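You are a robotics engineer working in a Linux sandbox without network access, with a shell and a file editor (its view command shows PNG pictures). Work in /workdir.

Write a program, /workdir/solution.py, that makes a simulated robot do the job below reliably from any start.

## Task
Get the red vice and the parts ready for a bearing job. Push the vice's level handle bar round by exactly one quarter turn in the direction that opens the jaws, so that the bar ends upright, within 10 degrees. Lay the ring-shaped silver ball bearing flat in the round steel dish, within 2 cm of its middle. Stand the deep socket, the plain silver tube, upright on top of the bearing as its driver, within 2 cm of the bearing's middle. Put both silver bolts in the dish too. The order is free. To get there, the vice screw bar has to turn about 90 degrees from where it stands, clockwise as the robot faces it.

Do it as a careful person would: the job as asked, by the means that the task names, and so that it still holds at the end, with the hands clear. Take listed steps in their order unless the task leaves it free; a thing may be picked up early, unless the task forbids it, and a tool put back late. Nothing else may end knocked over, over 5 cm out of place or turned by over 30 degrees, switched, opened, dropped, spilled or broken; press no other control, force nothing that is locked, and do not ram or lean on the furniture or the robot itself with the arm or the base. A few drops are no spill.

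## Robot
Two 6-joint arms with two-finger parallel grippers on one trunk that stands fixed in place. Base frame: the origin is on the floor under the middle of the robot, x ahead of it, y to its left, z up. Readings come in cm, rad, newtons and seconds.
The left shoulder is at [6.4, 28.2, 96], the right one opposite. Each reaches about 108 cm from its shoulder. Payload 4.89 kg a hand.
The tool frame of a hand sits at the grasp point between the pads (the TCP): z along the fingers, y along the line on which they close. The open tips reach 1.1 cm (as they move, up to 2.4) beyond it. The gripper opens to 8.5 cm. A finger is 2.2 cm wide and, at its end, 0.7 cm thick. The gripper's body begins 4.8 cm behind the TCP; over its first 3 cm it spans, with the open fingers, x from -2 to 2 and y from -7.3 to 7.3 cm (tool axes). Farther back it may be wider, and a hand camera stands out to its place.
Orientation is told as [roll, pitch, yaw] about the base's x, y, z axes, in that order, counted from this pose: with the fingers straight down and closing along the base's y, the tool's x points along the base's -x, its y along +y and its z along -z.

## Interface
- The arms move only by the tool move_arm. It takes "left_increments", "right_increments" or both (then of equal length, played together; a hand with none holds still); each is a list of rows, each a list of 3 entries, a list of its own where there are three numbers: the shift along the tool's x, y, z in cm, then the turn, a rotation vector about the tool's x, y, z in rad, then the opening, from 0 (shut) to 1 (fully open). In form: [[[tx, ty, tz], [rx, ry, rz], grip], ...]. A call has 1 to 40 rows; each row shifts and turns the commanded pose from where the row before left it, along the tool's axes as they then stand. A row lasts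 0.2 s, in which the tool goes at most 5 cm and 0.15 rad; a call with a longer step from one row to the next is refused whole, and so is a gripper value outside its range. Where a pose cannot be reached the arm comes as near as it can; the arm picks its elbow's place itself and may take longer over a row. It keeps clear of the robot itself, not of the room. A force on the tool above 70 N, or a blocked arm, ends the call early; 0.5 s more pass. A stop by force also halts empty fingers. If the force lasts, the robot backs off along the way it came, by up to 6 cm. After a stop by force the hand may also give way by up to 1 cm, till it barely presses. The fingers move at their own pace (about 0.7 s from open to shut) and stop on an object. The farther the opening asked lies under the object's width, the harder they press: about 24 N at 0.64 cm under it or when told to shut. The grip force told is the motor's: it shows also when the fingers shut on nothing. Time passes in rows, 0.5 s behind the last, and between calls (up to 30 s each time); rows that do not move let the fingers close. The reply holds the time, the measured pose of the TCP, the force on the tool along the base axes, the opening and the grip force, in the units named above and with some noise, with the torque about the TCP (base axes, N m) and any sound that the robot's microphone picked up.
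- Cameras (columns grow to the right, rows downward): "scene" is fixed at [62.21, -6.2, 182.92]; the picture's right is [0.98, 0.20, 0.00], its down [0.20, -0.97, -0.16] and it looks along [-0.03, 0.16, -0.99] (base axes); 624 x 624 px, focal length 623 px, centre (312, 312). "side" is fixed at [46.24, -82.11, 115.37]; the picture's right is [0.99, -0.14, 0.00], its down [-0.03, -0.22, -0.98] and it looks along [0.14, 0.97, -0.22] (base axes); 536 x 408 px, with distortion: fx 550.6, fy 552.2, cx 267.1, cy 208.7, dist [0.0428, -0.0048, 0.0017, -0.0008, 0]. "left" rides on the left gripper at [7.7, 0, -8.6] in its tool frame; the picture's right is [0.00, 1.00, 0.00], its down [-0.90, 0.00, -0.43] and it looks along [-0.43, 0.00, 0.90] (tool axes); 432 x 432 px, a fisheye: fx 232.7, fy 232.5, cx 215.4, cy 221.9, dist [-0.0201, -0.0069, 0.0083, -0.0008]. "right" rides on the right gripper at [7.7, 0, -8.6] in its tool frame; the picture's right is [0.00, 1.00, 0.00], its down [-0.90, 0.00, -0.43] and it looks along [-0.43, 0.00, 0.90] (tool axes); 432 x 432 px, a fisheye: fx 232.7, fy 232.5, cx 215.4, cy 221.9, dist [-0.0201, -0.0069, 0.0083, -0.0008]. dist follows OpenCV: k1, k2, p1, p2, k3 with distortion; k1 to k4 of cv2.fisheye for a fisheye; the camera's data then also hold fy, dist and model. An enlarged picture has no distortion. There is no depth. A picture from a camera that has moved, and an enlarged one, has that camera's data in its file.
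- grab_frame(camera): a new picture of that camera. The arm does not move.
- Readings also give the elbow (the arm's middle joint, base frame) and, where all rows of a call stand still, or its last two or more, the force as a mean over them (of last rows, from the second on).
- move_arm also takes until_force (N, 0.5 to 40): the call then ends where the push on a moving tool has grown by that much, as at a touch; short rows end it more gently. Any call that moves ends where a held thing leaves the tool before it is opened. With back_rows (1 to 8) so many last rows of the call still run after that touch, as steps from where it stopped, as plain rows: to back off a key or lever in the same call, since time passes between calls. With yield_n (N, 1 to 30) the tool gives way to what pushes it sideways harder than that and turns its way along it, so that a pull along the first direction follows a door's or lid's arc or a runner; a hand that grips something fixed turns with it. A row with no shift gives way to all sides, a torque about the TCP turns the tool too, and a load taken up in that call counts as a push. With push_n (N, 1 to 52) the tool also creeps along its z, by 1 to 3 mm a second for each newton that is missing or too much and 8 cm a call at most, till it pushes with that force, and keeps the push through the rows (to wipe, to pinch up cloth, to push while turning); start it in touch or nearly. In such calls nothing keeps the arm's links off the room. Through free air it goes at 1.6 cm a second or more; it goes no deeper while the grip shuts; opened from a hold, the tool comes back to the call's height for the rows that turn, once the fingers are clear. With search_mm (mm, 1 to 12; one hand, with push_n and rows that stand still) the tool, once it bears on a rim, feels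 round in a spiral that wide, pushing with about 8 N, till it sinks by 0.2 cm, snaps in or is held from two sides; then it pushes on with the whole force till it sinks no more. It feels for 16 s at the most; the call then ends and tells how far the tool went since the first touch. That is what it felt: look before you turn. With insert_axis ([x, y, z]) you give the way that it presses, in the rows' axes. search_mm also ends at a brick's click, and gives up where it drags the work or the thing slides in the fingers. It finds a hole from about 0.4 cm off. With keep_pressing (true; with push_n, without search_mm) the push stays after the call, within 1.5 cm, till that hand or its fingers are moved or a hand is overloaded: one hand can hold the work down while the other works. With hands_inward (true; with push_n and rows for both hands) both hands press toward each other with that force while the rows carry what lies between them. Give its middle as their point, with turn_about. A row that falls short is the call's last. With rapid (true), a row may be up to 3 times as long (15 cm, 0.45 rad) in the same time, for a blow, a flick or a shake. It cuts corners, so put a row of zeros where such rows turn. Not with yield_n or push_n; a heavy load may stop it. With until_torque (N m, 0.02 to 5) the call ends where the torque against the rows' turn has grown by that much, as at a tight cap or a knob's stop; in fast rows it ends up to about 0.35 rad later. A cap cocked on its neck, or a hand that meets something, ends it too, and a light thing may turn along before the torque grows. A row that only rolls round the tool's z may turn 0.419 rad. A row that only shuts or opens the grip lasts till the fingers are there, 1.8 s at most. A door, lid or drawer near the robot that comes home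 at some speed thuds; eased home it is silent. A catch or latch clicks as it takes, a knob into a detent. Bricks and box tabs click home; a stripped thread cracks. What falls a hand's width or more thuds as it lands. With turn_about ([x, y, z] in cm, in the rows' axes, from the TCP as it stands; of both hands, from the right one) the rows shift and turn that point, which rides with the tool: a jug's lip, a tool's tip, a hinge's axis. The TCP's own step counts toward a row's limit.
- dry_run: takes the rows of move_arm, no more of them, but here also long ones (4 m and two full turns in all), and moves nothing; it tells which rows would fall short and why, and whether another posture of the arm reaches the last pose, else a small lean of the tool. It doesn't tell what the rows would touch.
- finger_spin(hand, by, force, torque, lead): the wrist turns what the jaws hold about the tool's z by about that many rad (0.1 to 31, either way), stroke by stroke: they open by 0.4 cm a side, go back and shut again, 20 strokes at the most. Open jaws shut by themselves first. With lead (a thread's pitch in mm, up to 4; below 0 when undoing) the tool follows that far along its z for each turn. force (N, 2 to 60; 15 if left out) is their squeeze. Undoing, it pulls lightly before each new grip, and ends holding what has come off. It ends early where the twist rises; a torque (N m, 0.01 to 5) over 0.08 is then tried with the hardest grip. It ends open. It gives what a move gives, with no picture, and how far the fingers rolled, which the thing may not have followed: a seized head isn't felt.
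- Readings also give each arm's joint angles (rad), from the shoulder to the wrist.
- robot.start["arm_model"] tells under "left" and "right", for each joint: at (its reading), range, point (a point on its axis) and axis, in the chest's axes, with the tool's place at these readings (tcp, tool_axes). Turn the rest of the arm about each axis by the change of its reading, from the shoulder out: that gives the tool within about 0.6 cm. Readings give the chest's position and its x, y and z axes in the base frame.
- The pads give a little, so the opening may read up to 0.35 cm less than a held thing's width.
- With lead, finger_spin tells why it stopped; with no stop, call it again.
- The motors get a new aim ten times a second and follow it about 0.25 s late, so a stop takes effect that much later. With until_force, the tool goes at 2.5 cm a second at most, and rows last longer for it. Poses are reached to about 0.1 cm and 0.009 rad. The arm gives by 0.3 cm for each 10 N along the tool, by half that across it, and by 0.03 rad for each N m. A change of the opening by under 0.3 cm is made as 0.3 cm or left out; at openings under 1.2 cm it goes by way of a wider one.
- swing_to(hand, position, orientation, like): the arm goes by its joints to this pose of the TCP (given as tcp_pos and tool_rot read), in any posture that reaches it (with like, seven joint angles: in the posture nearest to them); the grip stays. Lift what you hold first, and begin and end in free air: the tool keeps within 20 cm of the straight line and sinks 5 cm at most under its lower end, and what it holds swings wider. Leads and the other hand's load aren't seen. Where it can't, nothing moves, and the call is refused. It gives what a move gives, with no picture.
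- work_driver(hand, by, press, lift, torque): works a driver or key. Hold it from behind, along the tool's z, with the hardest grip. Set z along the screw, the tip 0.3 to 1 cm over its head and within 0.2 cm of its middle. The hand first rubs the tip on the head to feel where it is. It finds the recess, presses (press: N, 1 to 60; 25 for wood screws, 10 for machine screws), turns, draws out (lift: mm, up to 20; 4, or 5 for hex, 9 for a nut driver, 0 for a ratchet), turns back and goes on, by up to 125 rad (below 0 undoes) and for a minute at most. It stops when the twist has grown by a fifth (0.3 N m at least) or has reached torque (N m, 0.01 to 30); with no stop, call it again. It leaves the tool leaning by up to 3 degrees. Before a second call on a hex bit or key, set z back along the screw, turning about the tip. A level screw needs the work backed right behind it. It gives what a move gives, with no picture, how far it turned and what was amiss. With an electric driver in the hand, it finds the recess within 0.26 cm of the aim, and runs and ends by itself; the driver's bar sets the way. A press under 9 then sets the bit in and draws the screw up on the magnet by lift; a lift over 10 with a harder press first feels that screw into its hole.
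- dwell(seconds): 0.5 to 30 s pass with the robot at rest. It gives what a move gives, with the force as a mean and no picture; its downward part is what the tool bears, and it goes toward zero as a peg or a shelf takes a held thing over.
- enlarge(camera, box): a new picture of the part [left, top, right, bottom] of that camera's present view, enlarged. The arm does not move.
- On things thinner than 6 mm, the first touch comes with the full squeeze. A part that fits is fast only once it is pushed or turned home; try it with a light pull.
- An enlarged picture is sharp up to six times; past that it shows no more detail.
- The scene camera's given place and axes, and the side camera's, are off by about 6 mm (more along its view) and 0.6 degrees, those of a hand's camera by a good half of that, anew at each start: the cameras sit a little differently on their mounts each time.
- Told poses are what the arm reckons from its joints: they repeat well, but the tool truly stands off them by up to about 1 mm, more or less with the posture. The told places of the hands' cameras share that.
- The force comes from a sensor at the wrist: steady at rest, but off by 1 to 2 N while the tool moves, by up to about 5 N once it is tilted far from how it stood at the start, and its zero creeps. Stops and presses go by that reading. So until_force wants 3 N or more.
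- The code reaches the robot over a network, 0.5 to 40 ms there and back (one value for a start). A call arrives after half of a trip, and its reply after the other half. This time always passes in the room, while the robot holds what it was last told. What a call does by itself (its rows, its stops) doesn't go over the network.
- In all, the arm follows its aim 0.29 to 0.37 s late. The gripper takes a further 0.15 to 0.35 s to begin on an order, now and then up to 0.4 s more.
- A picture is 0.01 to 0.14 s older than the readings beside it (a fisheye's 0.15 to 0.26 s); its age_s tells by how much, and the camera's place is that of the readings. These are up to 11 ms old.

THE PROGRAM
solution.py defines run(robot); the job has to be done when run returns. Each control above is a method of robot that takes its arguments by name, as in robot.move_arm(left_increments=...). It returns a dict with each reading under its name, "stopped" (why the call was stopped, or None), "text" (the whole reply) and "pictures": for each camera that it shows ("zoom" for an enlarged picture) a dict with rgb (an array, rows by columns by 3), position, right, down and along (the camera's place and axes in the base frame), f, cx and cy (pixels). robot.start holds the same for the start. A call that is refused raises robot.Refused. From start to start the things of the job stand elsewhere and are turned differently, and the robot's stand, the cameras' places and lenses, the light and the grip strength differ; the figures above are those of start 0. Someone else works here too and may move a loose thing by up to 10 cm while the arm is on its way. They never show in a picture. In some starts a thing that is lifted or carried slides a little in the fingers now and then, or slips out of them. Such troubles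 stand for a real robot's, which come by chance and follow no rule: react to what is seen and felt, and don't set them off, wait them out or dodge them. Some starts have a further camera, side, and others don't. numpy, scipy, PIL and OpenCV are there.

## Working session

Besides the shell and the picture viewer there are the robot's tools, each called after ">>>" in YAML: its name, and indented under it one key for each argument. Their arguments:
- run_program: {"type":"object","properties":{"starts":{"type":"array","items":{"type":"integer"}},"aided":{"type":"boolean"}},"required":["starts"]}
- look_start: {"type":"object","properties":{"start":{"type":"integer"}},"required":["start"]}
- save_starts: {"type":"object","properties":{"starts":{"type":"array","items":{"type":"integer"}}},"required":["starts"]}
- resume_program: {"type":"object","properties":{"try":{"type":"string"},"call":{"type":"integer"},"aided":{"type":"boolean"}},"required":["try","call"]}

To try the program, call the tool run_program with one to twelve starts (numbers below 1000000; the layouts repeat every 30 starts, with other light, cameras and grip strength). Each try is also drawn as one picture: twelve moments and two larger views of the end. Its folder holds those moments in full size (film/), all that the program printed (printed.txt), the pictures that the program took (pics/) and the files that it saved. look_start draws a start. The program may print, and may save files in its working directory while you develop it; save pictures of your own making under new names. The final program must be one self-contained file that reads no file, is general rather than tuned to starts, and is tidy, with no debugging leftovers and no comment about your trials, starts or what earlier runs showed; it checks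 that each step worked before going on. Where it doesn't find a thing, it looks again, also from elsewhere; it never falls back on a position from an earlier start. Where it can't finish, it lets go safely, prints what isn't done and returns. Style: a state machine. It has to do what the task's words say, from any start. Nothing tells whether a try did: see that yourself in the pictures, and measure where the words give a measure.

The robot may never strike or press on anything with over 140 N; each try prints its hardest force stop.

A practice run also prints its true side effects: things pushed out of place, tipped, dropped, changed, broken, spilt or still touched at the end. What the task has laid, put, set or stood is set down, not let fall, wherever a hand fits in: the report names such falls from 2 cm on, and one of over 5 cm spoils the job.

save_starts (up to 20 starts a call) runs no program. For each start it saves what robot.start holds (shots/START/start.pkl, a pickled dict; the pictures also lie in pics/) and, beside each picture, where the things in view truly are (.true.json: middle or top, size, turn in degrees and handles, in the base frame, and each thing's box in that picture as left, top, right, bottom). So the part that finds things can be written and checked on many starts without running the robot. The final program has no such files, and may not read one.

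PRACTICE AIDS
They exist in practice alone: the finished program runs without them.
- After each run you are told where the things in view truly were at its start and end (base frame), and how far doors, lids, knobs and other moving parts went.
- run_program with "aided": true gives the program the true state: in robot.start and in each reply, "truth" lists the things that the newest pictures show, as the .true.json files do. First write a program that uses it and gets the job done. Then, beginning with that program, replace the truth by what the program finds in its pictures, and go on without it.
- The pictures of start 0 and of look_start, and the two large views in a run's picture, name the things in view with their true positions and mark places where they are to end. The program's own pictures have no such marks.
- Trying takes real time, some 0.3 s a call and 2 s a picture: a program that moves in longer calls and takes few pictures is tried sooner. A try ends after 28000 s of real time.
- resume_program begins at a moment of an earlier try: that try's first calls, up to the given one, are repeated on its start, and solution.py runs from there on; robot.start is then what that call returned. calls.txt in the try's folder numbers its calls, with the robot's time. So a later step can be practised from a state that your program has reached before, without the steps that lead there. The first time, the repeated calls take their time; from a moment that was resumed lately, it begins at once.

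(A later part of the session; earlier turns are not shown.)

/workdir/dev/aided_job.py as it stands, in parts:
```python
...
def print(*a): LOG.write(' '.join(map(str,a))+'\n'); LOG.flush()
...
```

```bash
cd /workdir; python dev/brief.py '021_*'; grep -E 'LEANT|REACH|EXC' runs/021_*/log.txt; for s in 100 103 107; do echo == $s; grep -v '^      pic' runs/021_start$s/log.txt | tail -n +9 | cut -c1-230; done
```

```text
021_start100 cali(80.24) T1.22 feel(79.97) turn_bar>turn_bar | l bolt DISH 1.3 <slip> | r bolt DISH 4.4 T0.95 | l bearing DISH 1.3 T0.98 | l socket DISH 0.1 <slip> | l socket DISH 0.2 T0.92 choose>finish finish>None[343 cpu 56]
    The job is done.
021_start102 cali(80.22) T1.34 feel(80.06) turn_bar>turn_bar | l bolt DISH 1.2 T0.75 | l bolt DISH 1.2 T0.89 | l bearing DISH 0.6 T0.97 | l socket DISH 0.3 T0.93 choose>finish finish>None[307 cpu 46]
    The job is done.
021_start103 cali(80.36) T1.06 feel(79.92) turn_bar>turn_bar | l bolt DISH 3.1 T0.91 | r bolt bench 1.0 T2.02 | l bolt DISH 1.3 grasp>survey | l bolt DISH 1.3 <slip> | l bolt DISH 1.5 T0.86 | l bearing DISH 0.8 T1.35 | l socket DISH 0.2 <slip> | r socket~ bench 0.5 T2.16 | l socket DISH 0.5 T0.86 choose>finish finish>None[495 cpu 78]
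    The job is done.
021_start104 cali(80.05) T1.43 feel(79.98) turn_bar>turn_bar | l bolt DISH 1.3 approach>choose | l bolt DISH 1.5 approach>survey | l bolt DISH 1.3 <slip> | r bolt DISH 5.4 approach>survey | l bolt DISH 5.8 <slip> T0.64 set_down>recover | l bolt DISH 1.3 T0.83 | l bearing DISH 0.5 T1.33 | l socket DISH 0.2 T0.88 choose>finish finish>None[384 cpu 72]
    The job is done.
021_start105 cali(80.18) T1.31 feel(79.99) turn_bar>turn_bar | l bolt DISH 4.3 grasp>survey | l bolt DISH 3.6 T0.68 | l bolt DISH 6.4 approach>survey | l bolt DISH 7.9 T0.89 | l bearing DISH 3.1 T0.95 | l socket DISH 1.5 T0.92 choose>finish finish>None[359 cpu 54]
    The job is done.
021_start106 cali(80.25) T1.19 feel(79.95) turn_bar>turn_bar | l bolt DISH 4.5 <slip> | l bolt DISH 2.1 T0.9 | l bearing DISH 1.9 T0.96 | l socket DISH 0.6 T0.88 choose>finish finish>None[288 cpu 35]
    The job is done.
021_start107 cali(79.81) T1.66 feel(79.98) turn_bar>turn_bar | r bolt bench 1.8 T2.05 | l bolt DISH 1.2 T0.89 | l bolt DISH 1.3 <slip> | l bolt DISH 3.9 T0.95 | l bearing DISH 0.5 <slip> | l bearing DISH 0.5 T0.88 | l socket DISH 0.1 T0.92 choose>finish finish>None[432 cpu 73]
    The job is done.
021_start108 cali(80.37) T1.16 feel(80.03) turn_bar>turn_bar | l bolt DISH 1.2 T0.8 | r bolt bench 0.8 T1.96 | l bolt DISH 1.3 T0.76 | l bearing DISH 1.3 T0.96 | l socket DISH 0.3 T0.9 choose>finish finish>None[348 cpu 42]
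    The job is done.
021_start109 cali(80.17) T1.3 feel(79.97) turn_bar>turn_bar | l bolt DISH 1.5 T0.79 | l bolt DISH 2.1 T0.96 | l bearing DISH 1.4 T0.92 | l socket DISH 0.1 T0.92 choose>finish finish>None[316 cpu 44]
    The job is done.
021_start99 cali(79.84) T1.67 feel(80.01) turn_bar>turn_bar | r bolt DISH 1.3 T0.76 | r bolt DISH 1.4 T0.77 | r bearing DISH 2.3 T0.95 | l socket DISH 0.6 T0.88 choose>finish finish>None[287 cpu 34]
    The job is done.
== 100
survey>choose [122 cpu 21] dish[86.88, 15.77] bolt[70.46, -12.81, 80.82] h-109 s0.51 bolt[87.43, -19.38, 80.82] h173 s0.64 bearing[90.88, -3.66, 80.57] h0 s0.87 socket[76.88, -3.01, 82.97] h0 s0.73
choose>approach [122 cpu 31] left bolt[70.46, -12.81, 80.82] h-109 s0.51 DISH [70.46, -12.81, 82.62, 0.0, 0.0, -1.92] open 2.7 -> [89.9, 16.57, 84.1, 0.21, 0.0, -1.31] cost 1.3
approach>grasp [141 cpu 31] bolt[70.41, -12.86, 80.82] h-109 s0.19 | truth 
grasp>carry [150 cpu 31] w 0.95
    stop left stopped in row 21 (left hand): the held thing left the tool; the comma err [-0.23, -0.45, 0.07] w 0.0 F [0.0, -0.4, 0.0]
carry>recover [158 cpu 31] 
recover>survey [160 cpu 31] 
survey>choose [165 cpu 33] dish[86.88, 15.77] bolt[90.23, 15.72, 82.22] h-77 s0.42 bolt[87.43, -19.38, 80.82] h173 s0.64 bearing[90.88, -3.66, 80.57] h0 s0.87 socket[76.88, -3.01, 82.97] h0 s0.73
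choose>approach [165 cpu 38] right bolt[87.43, -19.38, 80.82] h173 s0.64 DISH [86.49, -19.26, 82.85, 0.0, -0.44, -0.12] open 2.7 -> [83.44, 16.68, 84.3, 0.21, -0.44, 1.05] cost 4.4
approach>grasp [179 cpu 38] bolt[87.28, -19.33, 80.82] h173 s0.20 | truth 
grasp>carry [188 cpu 38] w 0.95
carry>aim [194 cpu 38] 
aim>set_down [194 cpu 38] bolt[87.28, -19.33, 80.82] h173 s0.20 | truth 
    stop right stopped in row 16 (right hand): TOUCH; the commanded pose now lies on  err [0.02, -0.04, 0.95] w 0.95 F [1.4, -0.4, -0.3]
set_down>survey [205 cpu 38] 
survey>choose [211 cpu 39] dish[86.88, 15.77] bolt[83.28, 18.07, 82.22] h-113 s0.45 bolt[90.23, 15.72, 82.22] h-77 s0.43 bearing[90.88, -3.66, 80.57] h0 s0.87 socket[76.88, -3.01, 82.97] h0 s0.73
choose>approach [211 cpu 39] left bearing[90.88, -3.66, 80.57] h0 s0.87 DISH [90.4, -3.38, 82.64, 0.0, -0.26, -0.52] open 5.7 -> [86.33, 15.77, 84.04, 0.0, -0.26, -0.0] cost 1.3
approach>grasp [220 cpu 39] bearing[90.78, -3.71, 80.57] h0 s0.61 | truth 
grasp>carry [230 cpu 39] w 3.96
carry>aim [233 cpu 39] 
aim>set_down [233 cpu 40] bearing[90.78, -3.71, 80.57] h0 s0.61 | truth 
    stop left stopped in row 16 (left hand): TOUCH; the commanded pose now lies on t err [0.0, 0.04, 0.98] w 3.96 F [0.5, 0.0, 0.6]
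set_down>survey [245 cpu 40] 
survey>choose [250 cpu 41] dish[86.88, 15.77] bearing[86.93, 16.02, 81.97] h0 s0.85 bolt[90.28, 15.77, 82.22] h-80 s0.46 bolt[83.28, 18.07, 82.22] h-113 s0.45 socket[76.88, -3.01, 82.97] h0 s0.73
choose>approach [250 cpu 41] left socket[76.88, -3.01, 82.97] h0 s0.73 DISH [76.88, -3.01, 84.57, 0.0, 0.0, -0.52] open 4.2 -> [86.93, 16.02, 87.17, 0.0, 0.0, -0.52] cost 0.1
approach>grasp [258 cpu 41] socket[76.88, -3.01, 82.97] h0 s0.78 | truth 
grasp>carry [268 cpu 41] w 2.48
    stop left stopped in row 7 (left hand): the held thing left the tool; the comman err [-5.51, -10.47, -0.23] w 0.0 F [0.1, 0.0, 0.1]
carry>recover [273 cpu 41] 
recover>survey [275 cpu 41] 
survey>choose [279 cpu 42] dish[86.88, 15.77] bearing[86.93, 16.02, 81.97] h0 s0.85 bolt[90.28, 15.72, 82.22] h-77 s0.46 bolt[83.28, 18.07, 82.22] h-113 s0.45 socket[79.6, 1.91, 82.97] h0 s0.72
choose>approach [279 cpu 42] left socket[79.6, 1.91, 82.97] h0 s0.72 DISH [79.6, 1.91, 84.57, 0.0, 0.0, -0.52] open 4.2 -> [86.93, 16.02, 87.17, 0.0, 0.0, -0.52] cost 0.2
approach>grasp [287 cpu 42] socket[79.5, 1.91, 82.97] h0 s0.80 | truth 
grasp>carry [296 cpu 42] w 2.32
carry>aim [300 cpu 42] 
aim>set_down [300 cpu 42] socket[79.5, 1.91, 82.97] h0 s0.80 | truth 
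    stop left stopped in row 6 (left hand): TOUCH; the commanded pose now lies on th err [0.01, -0.02, 0.92] w 2.32 F [0.2, 0.4, 0.4]
set_down>survey [317 cpu 42] 
survey>choose [340 cpu 56] dish[86.88, 15.77] bearing[86.68, 16.37, 81.97] h0 s0.53 bolt[83.28, 18.07, 82.22] h-113 s0.44 bolt[90.33, 15.77, 82.22] h-80 s0.43 socket[86.9, 16.11, 85.57] h0 s0.79
choose>finish [340 cpu 56] 
finish>None [343 cpu 56] 
== 103
survey>choose [123 cpu 21] dish[93.94, 24.68] bolt[74.93, -27.3, 80.77] h109 s0.52 socket[78.07, -14.75, 82.92] h0 s0.80 bolt[91.82, -22.55, 80.77] h-84 s0.60 bearing[80.72, 7.2, 80.52] h0 s0.63
choose>approach [123 cpu 24] left bolt[74.93, -27.3, 80.77] h109 s0.52 DISH [74.42, -26.85, 83.02, 0.14, -0.26, -1.22] open 2.7 -> [94.17, 27.66, 84.39, 0.42, -0.26, -0.26] cost 3.1
approach>grasp [136 cpu 25] bolt[75.13, -27.2, 80.77] h113 s0.47 | truth 
grasp>carry [146 cpu 25] w 1.00
carry>aim [153 cpu 25] 
aim>set_down [153 cpu 25] bolt[75.13, -27.2, 80.77] h113 s0.47 | truth 
    stop left stopped in row 17 (left hand): TOUCH; the commanded pose now lies on t err [0.0, -0.11, 0.91] w 0.96 F [1.6, -0.1, 2.2]
set_down>survey [165 cpu 25] 
survey>choose [170 cpu 27] dish[93.99, 24.68] bolt[95.09, 28.58, 82.17] h170 s0.59 socket[78.07, -14.75, 82.92] h0 s0.81 bolt[91.82, -22.5, 80.77] h-84 s0.60 bearing[80.72, 7.2, 80.52] h0 s0.61
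choose>approach [170 cpu 31] right bolt[91.82, -22.5, 80.77] h-84 s0.60 bench [91.82, -22.5, 82.57, 0.0, 0.0, -1.47] open 2.7 -> [76.64, -4.61, 82.57, 0.0, 0.0, -0.58] cost 1.0
approach>grasp [183 cpu 31] bolt[91.87, -22.45, 80.77] h-87 s0.41 | truth 
grasp>carry [192 cpu 31] w 0.96
carry>set_down [196 cpu 31] 
    stop right stopped in row 14 (right hand): TOUCH; the commanded pose now lies on  err [0.05, 0.01, 2.02] w 0.96 F [-0.6, 0.2, 0.3]
set_down>survey [207 cpu 31] 
survey>choose [212 cpu 33] dish[93.94, 24.68] bolt[95.04, 28.58, 82.17] h170 s0.60 socket[78.07, -14.75, 82.92] h0 s0.81 bearing[80.72, 7.2, 80.52] h0 s0.62 bolt[76.69, -4.65, 80.77] h-33 s0.56
choose>approach [212 cpu 35] left bolt[76.69, -4.65, 80.77] h-33 s0.56 DISH [76.69, -4.65, 82.57, 0.0, 0.0, -0.58] open 2.7 -> [92.29, 21.81, 83.96, -0.1, 0.0, -0.52] cost 1.3
approach>grasp [223 cpu 35] bolt[76.94, -4.6, 80.77] h-33 s0.58 | truth 
grasp>survey [234 cpu 35] w 2.66
survey>choose [240 cpu 39] dish[93.94, 24.68] bolt[95.04, 28.58, 82.17] h170 s0.59 socket[78.07, -14.75, 82.92] h0 s0.81 bearing[80.72, 7.2, 80.52] h0 s0.62 bolt[72.04, -6.9, 80.77] h-30 s0.54
choose>approach [240 cpu 41] left bolt[72.04, -6.9, 80.77] h-30 s0.54 DISH [72.04, -6.9, 82.57, 0.0, 0.0, -0.52] open 2.7 -> [92.29, 21.81, 83.96, -0.1, 0.0, -0.52] cost 1.3
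approach>grasp [252 cpu 41] bolt[72.29, -6.8, 80.77] h-30 s0.56 | truth 
grasp>carry [261 cpu 41] w 0.96
    stop left stopped in row 6 (left hand): the held thing left the tool; the comman err [-14.68, -21.03, -1.0] w 0.0 F [1.3, 0.6, -1.3]
carry>recover [265 cpu 41] 
recover>survey [268 cpu 41] 
survey>choose [272 cpu 44] dish[93.94, 24.68] bolt[95.09, 28.58, 82.17] h170 s0.59 socket[78.07, -14.75, 82.92] h0 s0.81 bearing[80.72, 7.2, 80.52] h0 s0.62 bolt[73.84, -3.25, 80.77] h-43 s0.57
choose>approach [272 cpu 46] left bolt[73.84, -3.25, 80.77] h-43 s0.57 DISH [73.84, -3.25, 82.57, 0.0, 0.0, -0.75] open 2.7 -> [92.29, 21.81, 83.96, -0.1, 0.0, -0.52] cost 1.5
approach>grasp [284 cpu 46] bolt[74.09, -3.25, 80.77] h-43 s0.58 | truth 
grasp>carry [293 cpu 46] w 1.00
carry>aim [298 cpu 46] 
aim>set_down [298 cpu 46] bolt[74.09, -3.25, 80.77] h-43 s0.58 | truth 
    stop left stopped in row 15 (left hand): TOUCH; the commanded pose now lies on t err [-0.04, -0.04, 0.86] w 1.0 F [1.5, 0.4, 0.1]
set_down>survey [309 cpu 46] 
survey>choose [314 cpu 47] dish[93.94, 24.68] bolt[92.19, 21.78, 82.17] h-27 s0.65 bolt[95.09, 28.58, 82.17] h170 s0.60 socket[78.07, -14.75, 82.92] h0 s0.81 bearing[80.72, 7.2, 80.52] h0 s0.61
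choose>approach [314 cpu 47] left bearing[80.72, 7.2, 80.52] h0 s0.61 DISH [80.55, 7.15, 82.47, 0.0, -0.09, 0.26] open 5.7 -> [93.86, 24.53, 83.87, 0.0, -0.09, 1.05] cost 0.8
approach>grasp [322 cpu 48] bearing[80.92, 7.35, 80.52] h0 s0.64 | truth 
grasp>carry [331 cpu 48] w 3.89
carry>aim [335 cpu 48] 
aim>set_down [335 cpu 48] bearing[80.92, 7.35, 80.52] h0 s0.64 | truth 
    stop left stopped in row 11 (left hand): TOUCH; the commanded pose now lies on t err [-0.01, 0.01, 1.35] w 3.89 F [1.7, 0.3, 0.3]
set_down>survey [345 cpu 48] 
survey>choose [351 cpu 49] dish[93.94, 24.68] bearing[94.04, 24.68, 81.92] h0 s0.68 bolt[92.19, 21.78, 82.17] h-27 s0.67 bolt[95.09, 28.58, 82.17] h170 s0.59 socket[78.07, -14.75, 82.92] h0 s0.81
choose>approach [351 cpu 49] left socket[78.07, -14.75, 82.92] h0 s0.81 DISH [78.0, -14.69, 84.51, 0.0, -0.09, -0.79] open 4.2 -> [93.97, 24.75, 87.11, 0.0, -0.09, -0.79] cost 0.2
approach>grasp [359 cpu 49] socket[78.32, -14.7, 82.92] h0 s0.84 | truth 
grasp>carry [368 cpu 49] w 2.33
    stop left stopped in row 14 (left hand): the held thing left the tool; the comma err [-6.51, -16.53, -1.16] w 0.0 F [0.6, 0.1, -0.3]
carry>recover [375 cpu 49] 
recover>survey [377 cpu 49] 
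survey>choose [381 cpu 73] dish[93.94, 24.68] bearing[94.04, 24.73, 81.92] h0 s0.68 bolt[92.19, 21.78, 82.17] h-27 s0.67 bolt[95.04, 28.58, 82.17] h170 s0.59 socket~[83.07, 1.03, 81.17] h-130 s0.59
choose>approach [381 cpu 74] right socket~[83.07, 1.03, 81.17] h-130 s0.59 bench [81.79, -0.49, 82.72, 0.0, -0.61, 0.87] open 4.2 -> [74.64, -7.05, 84.9, 0.0, 0.96, 1.57] cost 0.5
approach>grasp [414 cpu 74] socket~[82.92, 0.98, 81.17] h-130 s0.41 | truth 
grasp>carry [423 cpu 74] w 2.44
carry>set_down [428 cpu 74] 
    stop right stopped in row 33 (right hand): TOUCH; the commanded pose now lies on  err [-0.02, -0.04, 2.16] w 2.44 F [0.4, -0.6, -0.5]
set_down>survey [442 cpu 74] 
survey>choose [447 cpu 76] dish[93.94, 24.68] bearing[94.04, 24.73, 81.92] h0 s0.68 bolt[92.19, 21.78, 82.17] h-27 s0.67 bolt[95.09, 28.58, 82.17] h170 s0.59 socket[74.63, -8.7, 82.92] h0 s0.76
choose>approach [447 cpu 76] left socket[74.63, -8.7, 82.92] h0 s0.76 DISH [74.71, -8.75, 84.51, 0.0, 0.09, -0.52] open 4.2 -> [93.97, 24.66, 87.11, 0.0, 0.09, -2.36] cost 0.5
approach>grasp [457 cpu 76] socket[74.88, -8.6, 82.92] h0 s0.83 | truth 
grasp>carry [466 cpu 76] w 2.48
carry>aim [472 cpu 76] 
aim>set_down [472 cpu 77] socket[74.88, -8.6, 82.92] h0 s0.83 | truth 
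    stop left stopped in row 8 (left hand): TOUCH; the commanded pose now lies on th err [-0.03, -0.01, 0.86] w 2.48 F [1.5, 0.1, 0.5]
set_down>survey [489 cpu 77] 
survey>choose [495 cpu 78] dish[93.94, 24.68] bearing[94.06, 24.7, 81.92] h0 s0.46 socket[94.41, 24.9, 85.52] h0 s0.77 bolt[92.19, 21.78, 82.17] h-27 s0.67 bolt[95.09, 28.58, 82.17] h170 s0.59
choose>finish [495 cpu 78] 
finish>None [495 cpu 78] 
== 107
survey>choose [120 cpu 20] dish[89.38, 29.27] bearing[68.3, -20.42, 80.58] h0 s0.61 bolt[83.02, -24.37, 80.83] h-100 s0.49 socket[77.27, -5.41, 82.98] h0 s0.75 bolt[82.17, 4.55, 80.83] h-167 s0.61
choose>approach [120 cpu 27] right bolt[83.02, -24.37, 80.83] h-100 s0.49 bench [83.02, -24.37, 82.63, 0.0, 0.0, 1.4] open 2.7 -> [68.35, -10.23, 82.63, 0.0, 0.0, -0.7] cost 1.8
approach>grasp [136 cpu 27] bolt[82.92, -24.47, 80.83] h-100 s0.43 | truth 
grasp>carry [145 cpu 27] w 0.95
carry>set_down [150 cpu 27] 
    stop right stopped in row 16 (right hand): TOUCH; the commanded pose now lies on  err [0.09, -0.03, 2.05] w 0.95 F [0.5, -0.8, 1.6]
set_down>survey [162 cpu 27] 
survey>choose [166 cpu 31] dish[89.38, 29.27] bearing[68.3, -20.42, 80.58] h0 s0.62 socket[77.27, -5.41, 82.98] h0 s0.75 bolt[82.17, 4.55, 80.83] h-167 s0.61 bolt[68.39, -10.1, 80.83] h140 s0.54
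choose>approach [166 cpu 37] left bolt[82.17, 4.55, 80.83] h-167 s0.61 DISH [82.17, 4.55, 82.63, 0.0, 0.0, 0.23] open 2.7 -> [88.57, 32.29, 84.11, 0.21, 0.0, 0.26] cost 1.2
approach>grasp [182 cpu 37] bolt[82.07, 4.45, 80.83] h-167 s0.42 | truth 
grasp>carry [191 cpu 37] w 0.95
carry>aim [196 cpu 37] 
aim>set_down [196 cpu 37] bolt[82.07, 4.45, 80.83] h-167 s0.42 | truth 
    stop left stopped in row 18 (left hand): TOUCH; the commanded pose now lies on t err [0.08, -0.01, 0.89] w 0.95 F [-0.1, -1.2, 1.7]
set_down>survey [208 cpu 37] 
survey>choose [213 cpu 40] dish[89.38, 29.27] bolt[88.58, 32.92, 82.23] h-163 s0.50 bearing[68.3, -20.42, 80.58] h0 s0.62 socket[77.27, -5.41, 82.98] h0 s0.74 bolt[68.39, -10.1, 80.83] h140 s0.54
choose>approach [213 cpu 42] left bolt[68.39, -10.1, 80.83] h140 s0.54 DISH [68.51, -10.2, 82.71, 0.0, 0.09, -0.7] open 2.7 -> [90.34, 26.31, 84.19, -0.21, 0.09, 0.26] cost 1.3
approach>grasp [225 cpu 42] bolt[68.19, -10.25, 80.83] h140 s0.42 | truth 
grasp>carry [235 cpu 42] w 0.95
    stop left stopped in row 8 (left hand): the held thing left the tool; the comman err [-16.88, -27.9, 0.9] w 0.0 F [-0.6, -0.7, -0.1]
carry>recover [240 cpu 42] 
recover>survey [242 cpu 43] 
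survey>choose [247 cpu 45] dish[89.38, 29.27] bolt[88.58, 32.92, 82.23] h-163 s0.50 bearing[68.3, -20.42, 80.58] h0 s0.62 socket[77.27, -5.41, 82.98] h0 s0.75 bolt[73.57, -4.86, 80.83] h130 s0.50
choose>approach [247 cpu 47] left bolt[73.57, -4.86, 80.83] h130 s0.50 DISH [73.09, -4.52, 82.96, -0.07, 0.26, 2.27] open 2.7 -> [91.38, 26.91, 84.32, -0.21, 0.26, 0.52] cost 3.9
approach>grasp [259 cpu 47] bolt[73.57, -5.21, 80.83] h130 s0.55 | truth 
grasp>carry [268 cpu 47] w 1.00
carry>aim [274 cpu 47] 
aim>set_down [274 cpu 48] bolt[73.57, -5.21, 80.83] h130 s0.55 | truth 
    stop left stopped in row 17 (left hand): TOUCH; the commanded pose now lies on t err [0.04, 0.04, 0.95] w 0.95 F [-1.0, -0.6, 0.8]
set_down>survey [286 cpu 48] 
survey>choose [291 cpu 49] dish[89.38, 29.27] bolt[91.23, 26.27, 82.23] h32 s0.55 bolt[88.58, 32.92, 82.23] h-163 s0.50 bearing[68.3, -20.42, 80.58] h0 s0.61 socket[77.27, -5.41, 82.98] h0 s0.74
choose>approach [291 cpu 49] left bearing[68.3, -20.42, 80.58] h0 s0.61 DISH [68.3, -20.42, 82.44, 0.0, 0.0, -0.79] open 5.7 -> [89.38, 29.27, 83.84, 0.0, 0.0, -1.05] cost 0.5
approach>grasp [300 cpu 49] bearing[68.15, -20.57, 80.58] h0 s0.62 | truth 
    stop left stopped in row 6 (left hand): the held thing left the tool; the comman err [-0.02, 0.0, -0.02] w 0.0 F [-1.1, -0.5, 0.2]
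grasp>carry [309 cpu 49] w 0.00
carry>recover [309 cpu 49] 
recover>survey [311 cpu 49] 
survey>choose [316 cpu 50] dish[89.38, 29.27] bolt[91.23, 26.27, 82.23] h32 s0.55 bolt[88.58, 32.92, 82.23] h-163 s0.50 socket[77.27, -5.41, 82.98] h0 s0.75 bearing[68.18, -20.47, 80.58] h0 s0.62
choose>approach [316 cpu 50] left bearing[68.18, -20.47, 80.58] h0 s0.62 DISH [68.18, -20.47, 82.44, 0.0, 0.0, -0.79] open 5.7 -> [89.38, 29.27, 83.84, 0.0, 0.0, -1.05] cost 0.5
approach>grasp [325 cpu 50] bearing[68.03, -20.67, 80.58] h0 s0.62 | truth 
grasp>carry [334 cpu 50] w 3.88
carry>aim [342 cpu 50] 
aim>set_down [342 cpu 50] bearing[68.03, -20.67, 80.58] h0 s0.62 | truth 
    stop left stopped in row 16 (left hand): TOUCH; the commanded pose now lies on t err [0.03, 0.0, 0.88] w 3.88 F [-0.9, -0.3, 2.0]
set_down>survey [354 cpu 50] 
survey>choose [359 cpu 51] dish[89.38, 29.27] bearing[89.43, 29.12, 81.98] h0 s0.82 bolt[91.23, 26.27, 82.23] h32 s0.55 bolt[88.58, 32.92, 82.23] h-163 s0.51 socket[77.27, -5.41, 82.98] h0 s0.75
choose>approach [359 cpu 51] left socket[77.27, -5.41, 82.98] h0 s0.75 DISH [77.27, -5.41, 84.58, 0.0, 0.0, -0.52] open 4.2 -> [89.43, 29.12, 87.18, 0.0, 0.0, -0.52] cost 0.1
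approach>grasp [366 cpu 51] socket[77.12, -5.51, 82.98] h0 s0.74 | truth 
grasp>carry [376 cpu 51] w 2.45
carry>aim [381 cpu 52] 
aim>set_down [381 cpu 52] socket[77.12, -5.51, 82.98] h0 s0.74 | truth 
    stop left stopped in row 7 (left hand): TOUCH; the commanded pose now lies on th err [0.02, 0.02, 0.92] w 2.45 F [-0.9, 0.0, 0.9]
set_down>survey [399 cpu 52] 
survey>choose [429 cpu 73] dish[89.38, 29.27] bearing[89.48, 29.12, 81.98] h0 s0.58 bolt[91.23, 26.27, 82.23] h32 s0.56 bolt[88.58, 32.92, 82.23] h-163 s0.51 socket[89.28, 29.03, 85.58] h0 s0.79
choose>finish [429 cpu 73] 
finish>None [432 cpu 73] 
```

```bash
cd /workdir && cat src/*.py > /tmp/final.py && awk 'length>120{print FILENAME":"FNR": "length}' src/*.py | wc -l; awk 'length>120{print FILENAME":"FNR": "$0}' src/*.py; python - <<'E'
import ast,re,collections
s=open('/tmp/final.py').read(); t=ast.parse(s)
names=collections.Counter()
for n in ast.walk(t):
    if isinstance(n,ast.Name) and isinstance(n.ctx,ast.Load): names[n.id]+=1
    if isinstance(n,ast.Attribute) and isinstance(n.ctx,ast.Load): names[n.attr]+=1
    if isinstance(n,ast.keyword) and n.arg: names[n.arg]+=0
for n in ast.walk(t):
    if isinstance(n,(ast.FunctionDef,ast.ClassDef)) and not names[n.name] and not n.name.startswith('__'): print('unused def',n.name)
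    if isinstance(n,ast.Name) and isinstance(n.ctx,ast.Store) and not names[n.id] and n.id!='_': print('unused name',n.id,n.lineno)
    if isinstance(n,ast.Attribute) and isinstance(n.ctx,ast.Store) and not names[n.attr]: print('unused attr',n.attr,n.lineno)
    if isinstance(n,(ast.Import,ast.ImportFrom)):
        for a in n.names:
            if not names[a.asname or a.name]: print('unused import',a.name)
for f in ast.walk(t):
    if isinstance(f,ast.FunctionDef):
        loads={n.id for n in ast.walk(f) if isinstance(n,ast.Name) and isinstance(n.ctx,ast.Load)}
        for n in ast.walk(f):
            if isinstance(n,ast.Name) and isinstance(n.ctx,ast.Store) and n.id not in loads and n.id!='_': print('unused local',f.name,n.id)
        for a in f.args.args:
            if a.arg not in loads and a.arg!='self': print('unused arg',f.name,a.arg)
E
```

```text
23
src/00_head.py:104:     return np.concatenate([ring(centre, axis, radius, eye - centre, np.pi if (eye - centre) @ outward > 0 else np.pi / 2)
src/10_camera.py:58:     return centre + np.stack(np.meshgrid(np.arange(-columns, columns + 1), np.arange(-rows, rows + 1)), -1) @ plane[:2] / scale
src/10_camera.py:112:             return np.r_[gaps.ravel() / 0.2, values[:18] / self.SPREAD, 0 if height is None else 500 * (values[18] - height)]
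src/10_camera.py:116:             self.values = least_squares(residuals, self.values, args=[weights], x_scale=np.r_[self.SPREAD, 1], max_nfev=2).x
src/30_world.py:94:             return [thread, np.r_[rims(neck, end, 0.9, eye), flanks(neck, end, 0.9, eye)]], np.array_split(line(start, neck), 2)
src/30_world.py:142:         knobs = [ring(end, unit(eye - end), 0.6) for end in self.bar_point(self.angle, BAR_HALF_LENGTH * np.array([-1, 1]))]
src/30_world.py:314:         reached = ((stretch < self.STRETCH - spare) & (stretch > 25) & (abs(twist) < 2.8) & (abs(poses[:, 5] - heading) < 2.9)
src/40_plan.py:164:         costs = self.without(*self.world.of_kind("bearing"), *self.world.of_kind("socket")).costs(arm, arm.unwound(poses), opening)
src/40_plan.py:168:         return costs[best], np.array([np.r_[pose[:3] + tips @ axes_of(pose).T, bearing.surface()] for pose in poses[best]])
src/40_plan.py:175:             side, out, along, flip = combinations(np.arange(24) * np.pi / 12, [2.8, 3.1, 3.5, 3.9, 4.3], [-0.8, 0, 0.8], [-1, 1])
src/40_plan.py:179:             gaps = [Part.resting("bolt", place, level(heading)).distance(points).min(1) for place, heading in zip(places, headings)]
src/40_plan.py:213:         room = np.minimum.reduce([room, apart(places, world.dish) - DISH_RADIUS, world.clutter.distance(places + UP) - 4])
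src/50_eyes.py:8: UPSET_IN_DISH = [("bearing", 0.3)] + [("socket", np.pi / 2 + lean) for lean in (0, 0.25, 0.5)]  # kind, tilt from upright
src/50_eyes.py:46:     fields = [direction_field(image, False), direction_field(10 * cv2.GaussianBlur(image[..., 2], (0, 0), scale / 4), True)]
src/50_eyes.py:52:         matches = [cv2.matchTemplate(field, kernel(group), cv2.TM_CCORR) for field, groups in zip(fields, kinds) for group in groups]
src/50_eyes.py:75:     found = [search(view, turned(part, [-6, -3, 0, 3, 6]), 0.6, fine=True)[0] for part in rough if part.score > least / 2]
src/50_eyes.py:157:                 cv2.circle(mask, np.round(view.pixels(point)).astype(int).tolist(), int((radius + 0.6) * view.sharpness(point)), 1, -1)
src/50_eyes.py:199:         vice = search(view, [replace(vice, heading=vice.heading + turn) for turn in np.radians(np.arange(-2, 3))], 0.5, fine=True)[0]
src/50_eyes.py:209:         vice = search(view, [replace(vice, angle=angle) for angle in np.radians(np.arange(-30, 150, 4))], 1.5, plane=plane)[0]
src/50_eyes.py:210:         vice = search(view, [replace(vice, angle=vice.angle + turn) for turn in np.radians(np.arange(-3, 4))], 0.5, 1, True, plane)[0]
src/50_eyes.py:259:                 matches += self.matches(view, Part.resting(kind, place, np.array([np.sin(tilt), 0, np.cos(tilt)])), half)
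src/50_eyes.py:309:             world.parts += find_parts(view, replace(Part.resting("bearing", world.ground(raised.centre)), covered=True), 1.8)
src/60_job.py:158:             if not (arm.move(self.bar_pose(start, push, 4, 2)) or arm.move(self.bar_pose(start, push, 0, 1.5), step=0.5, touch=10)):
unused def force
unused arg features eye
```

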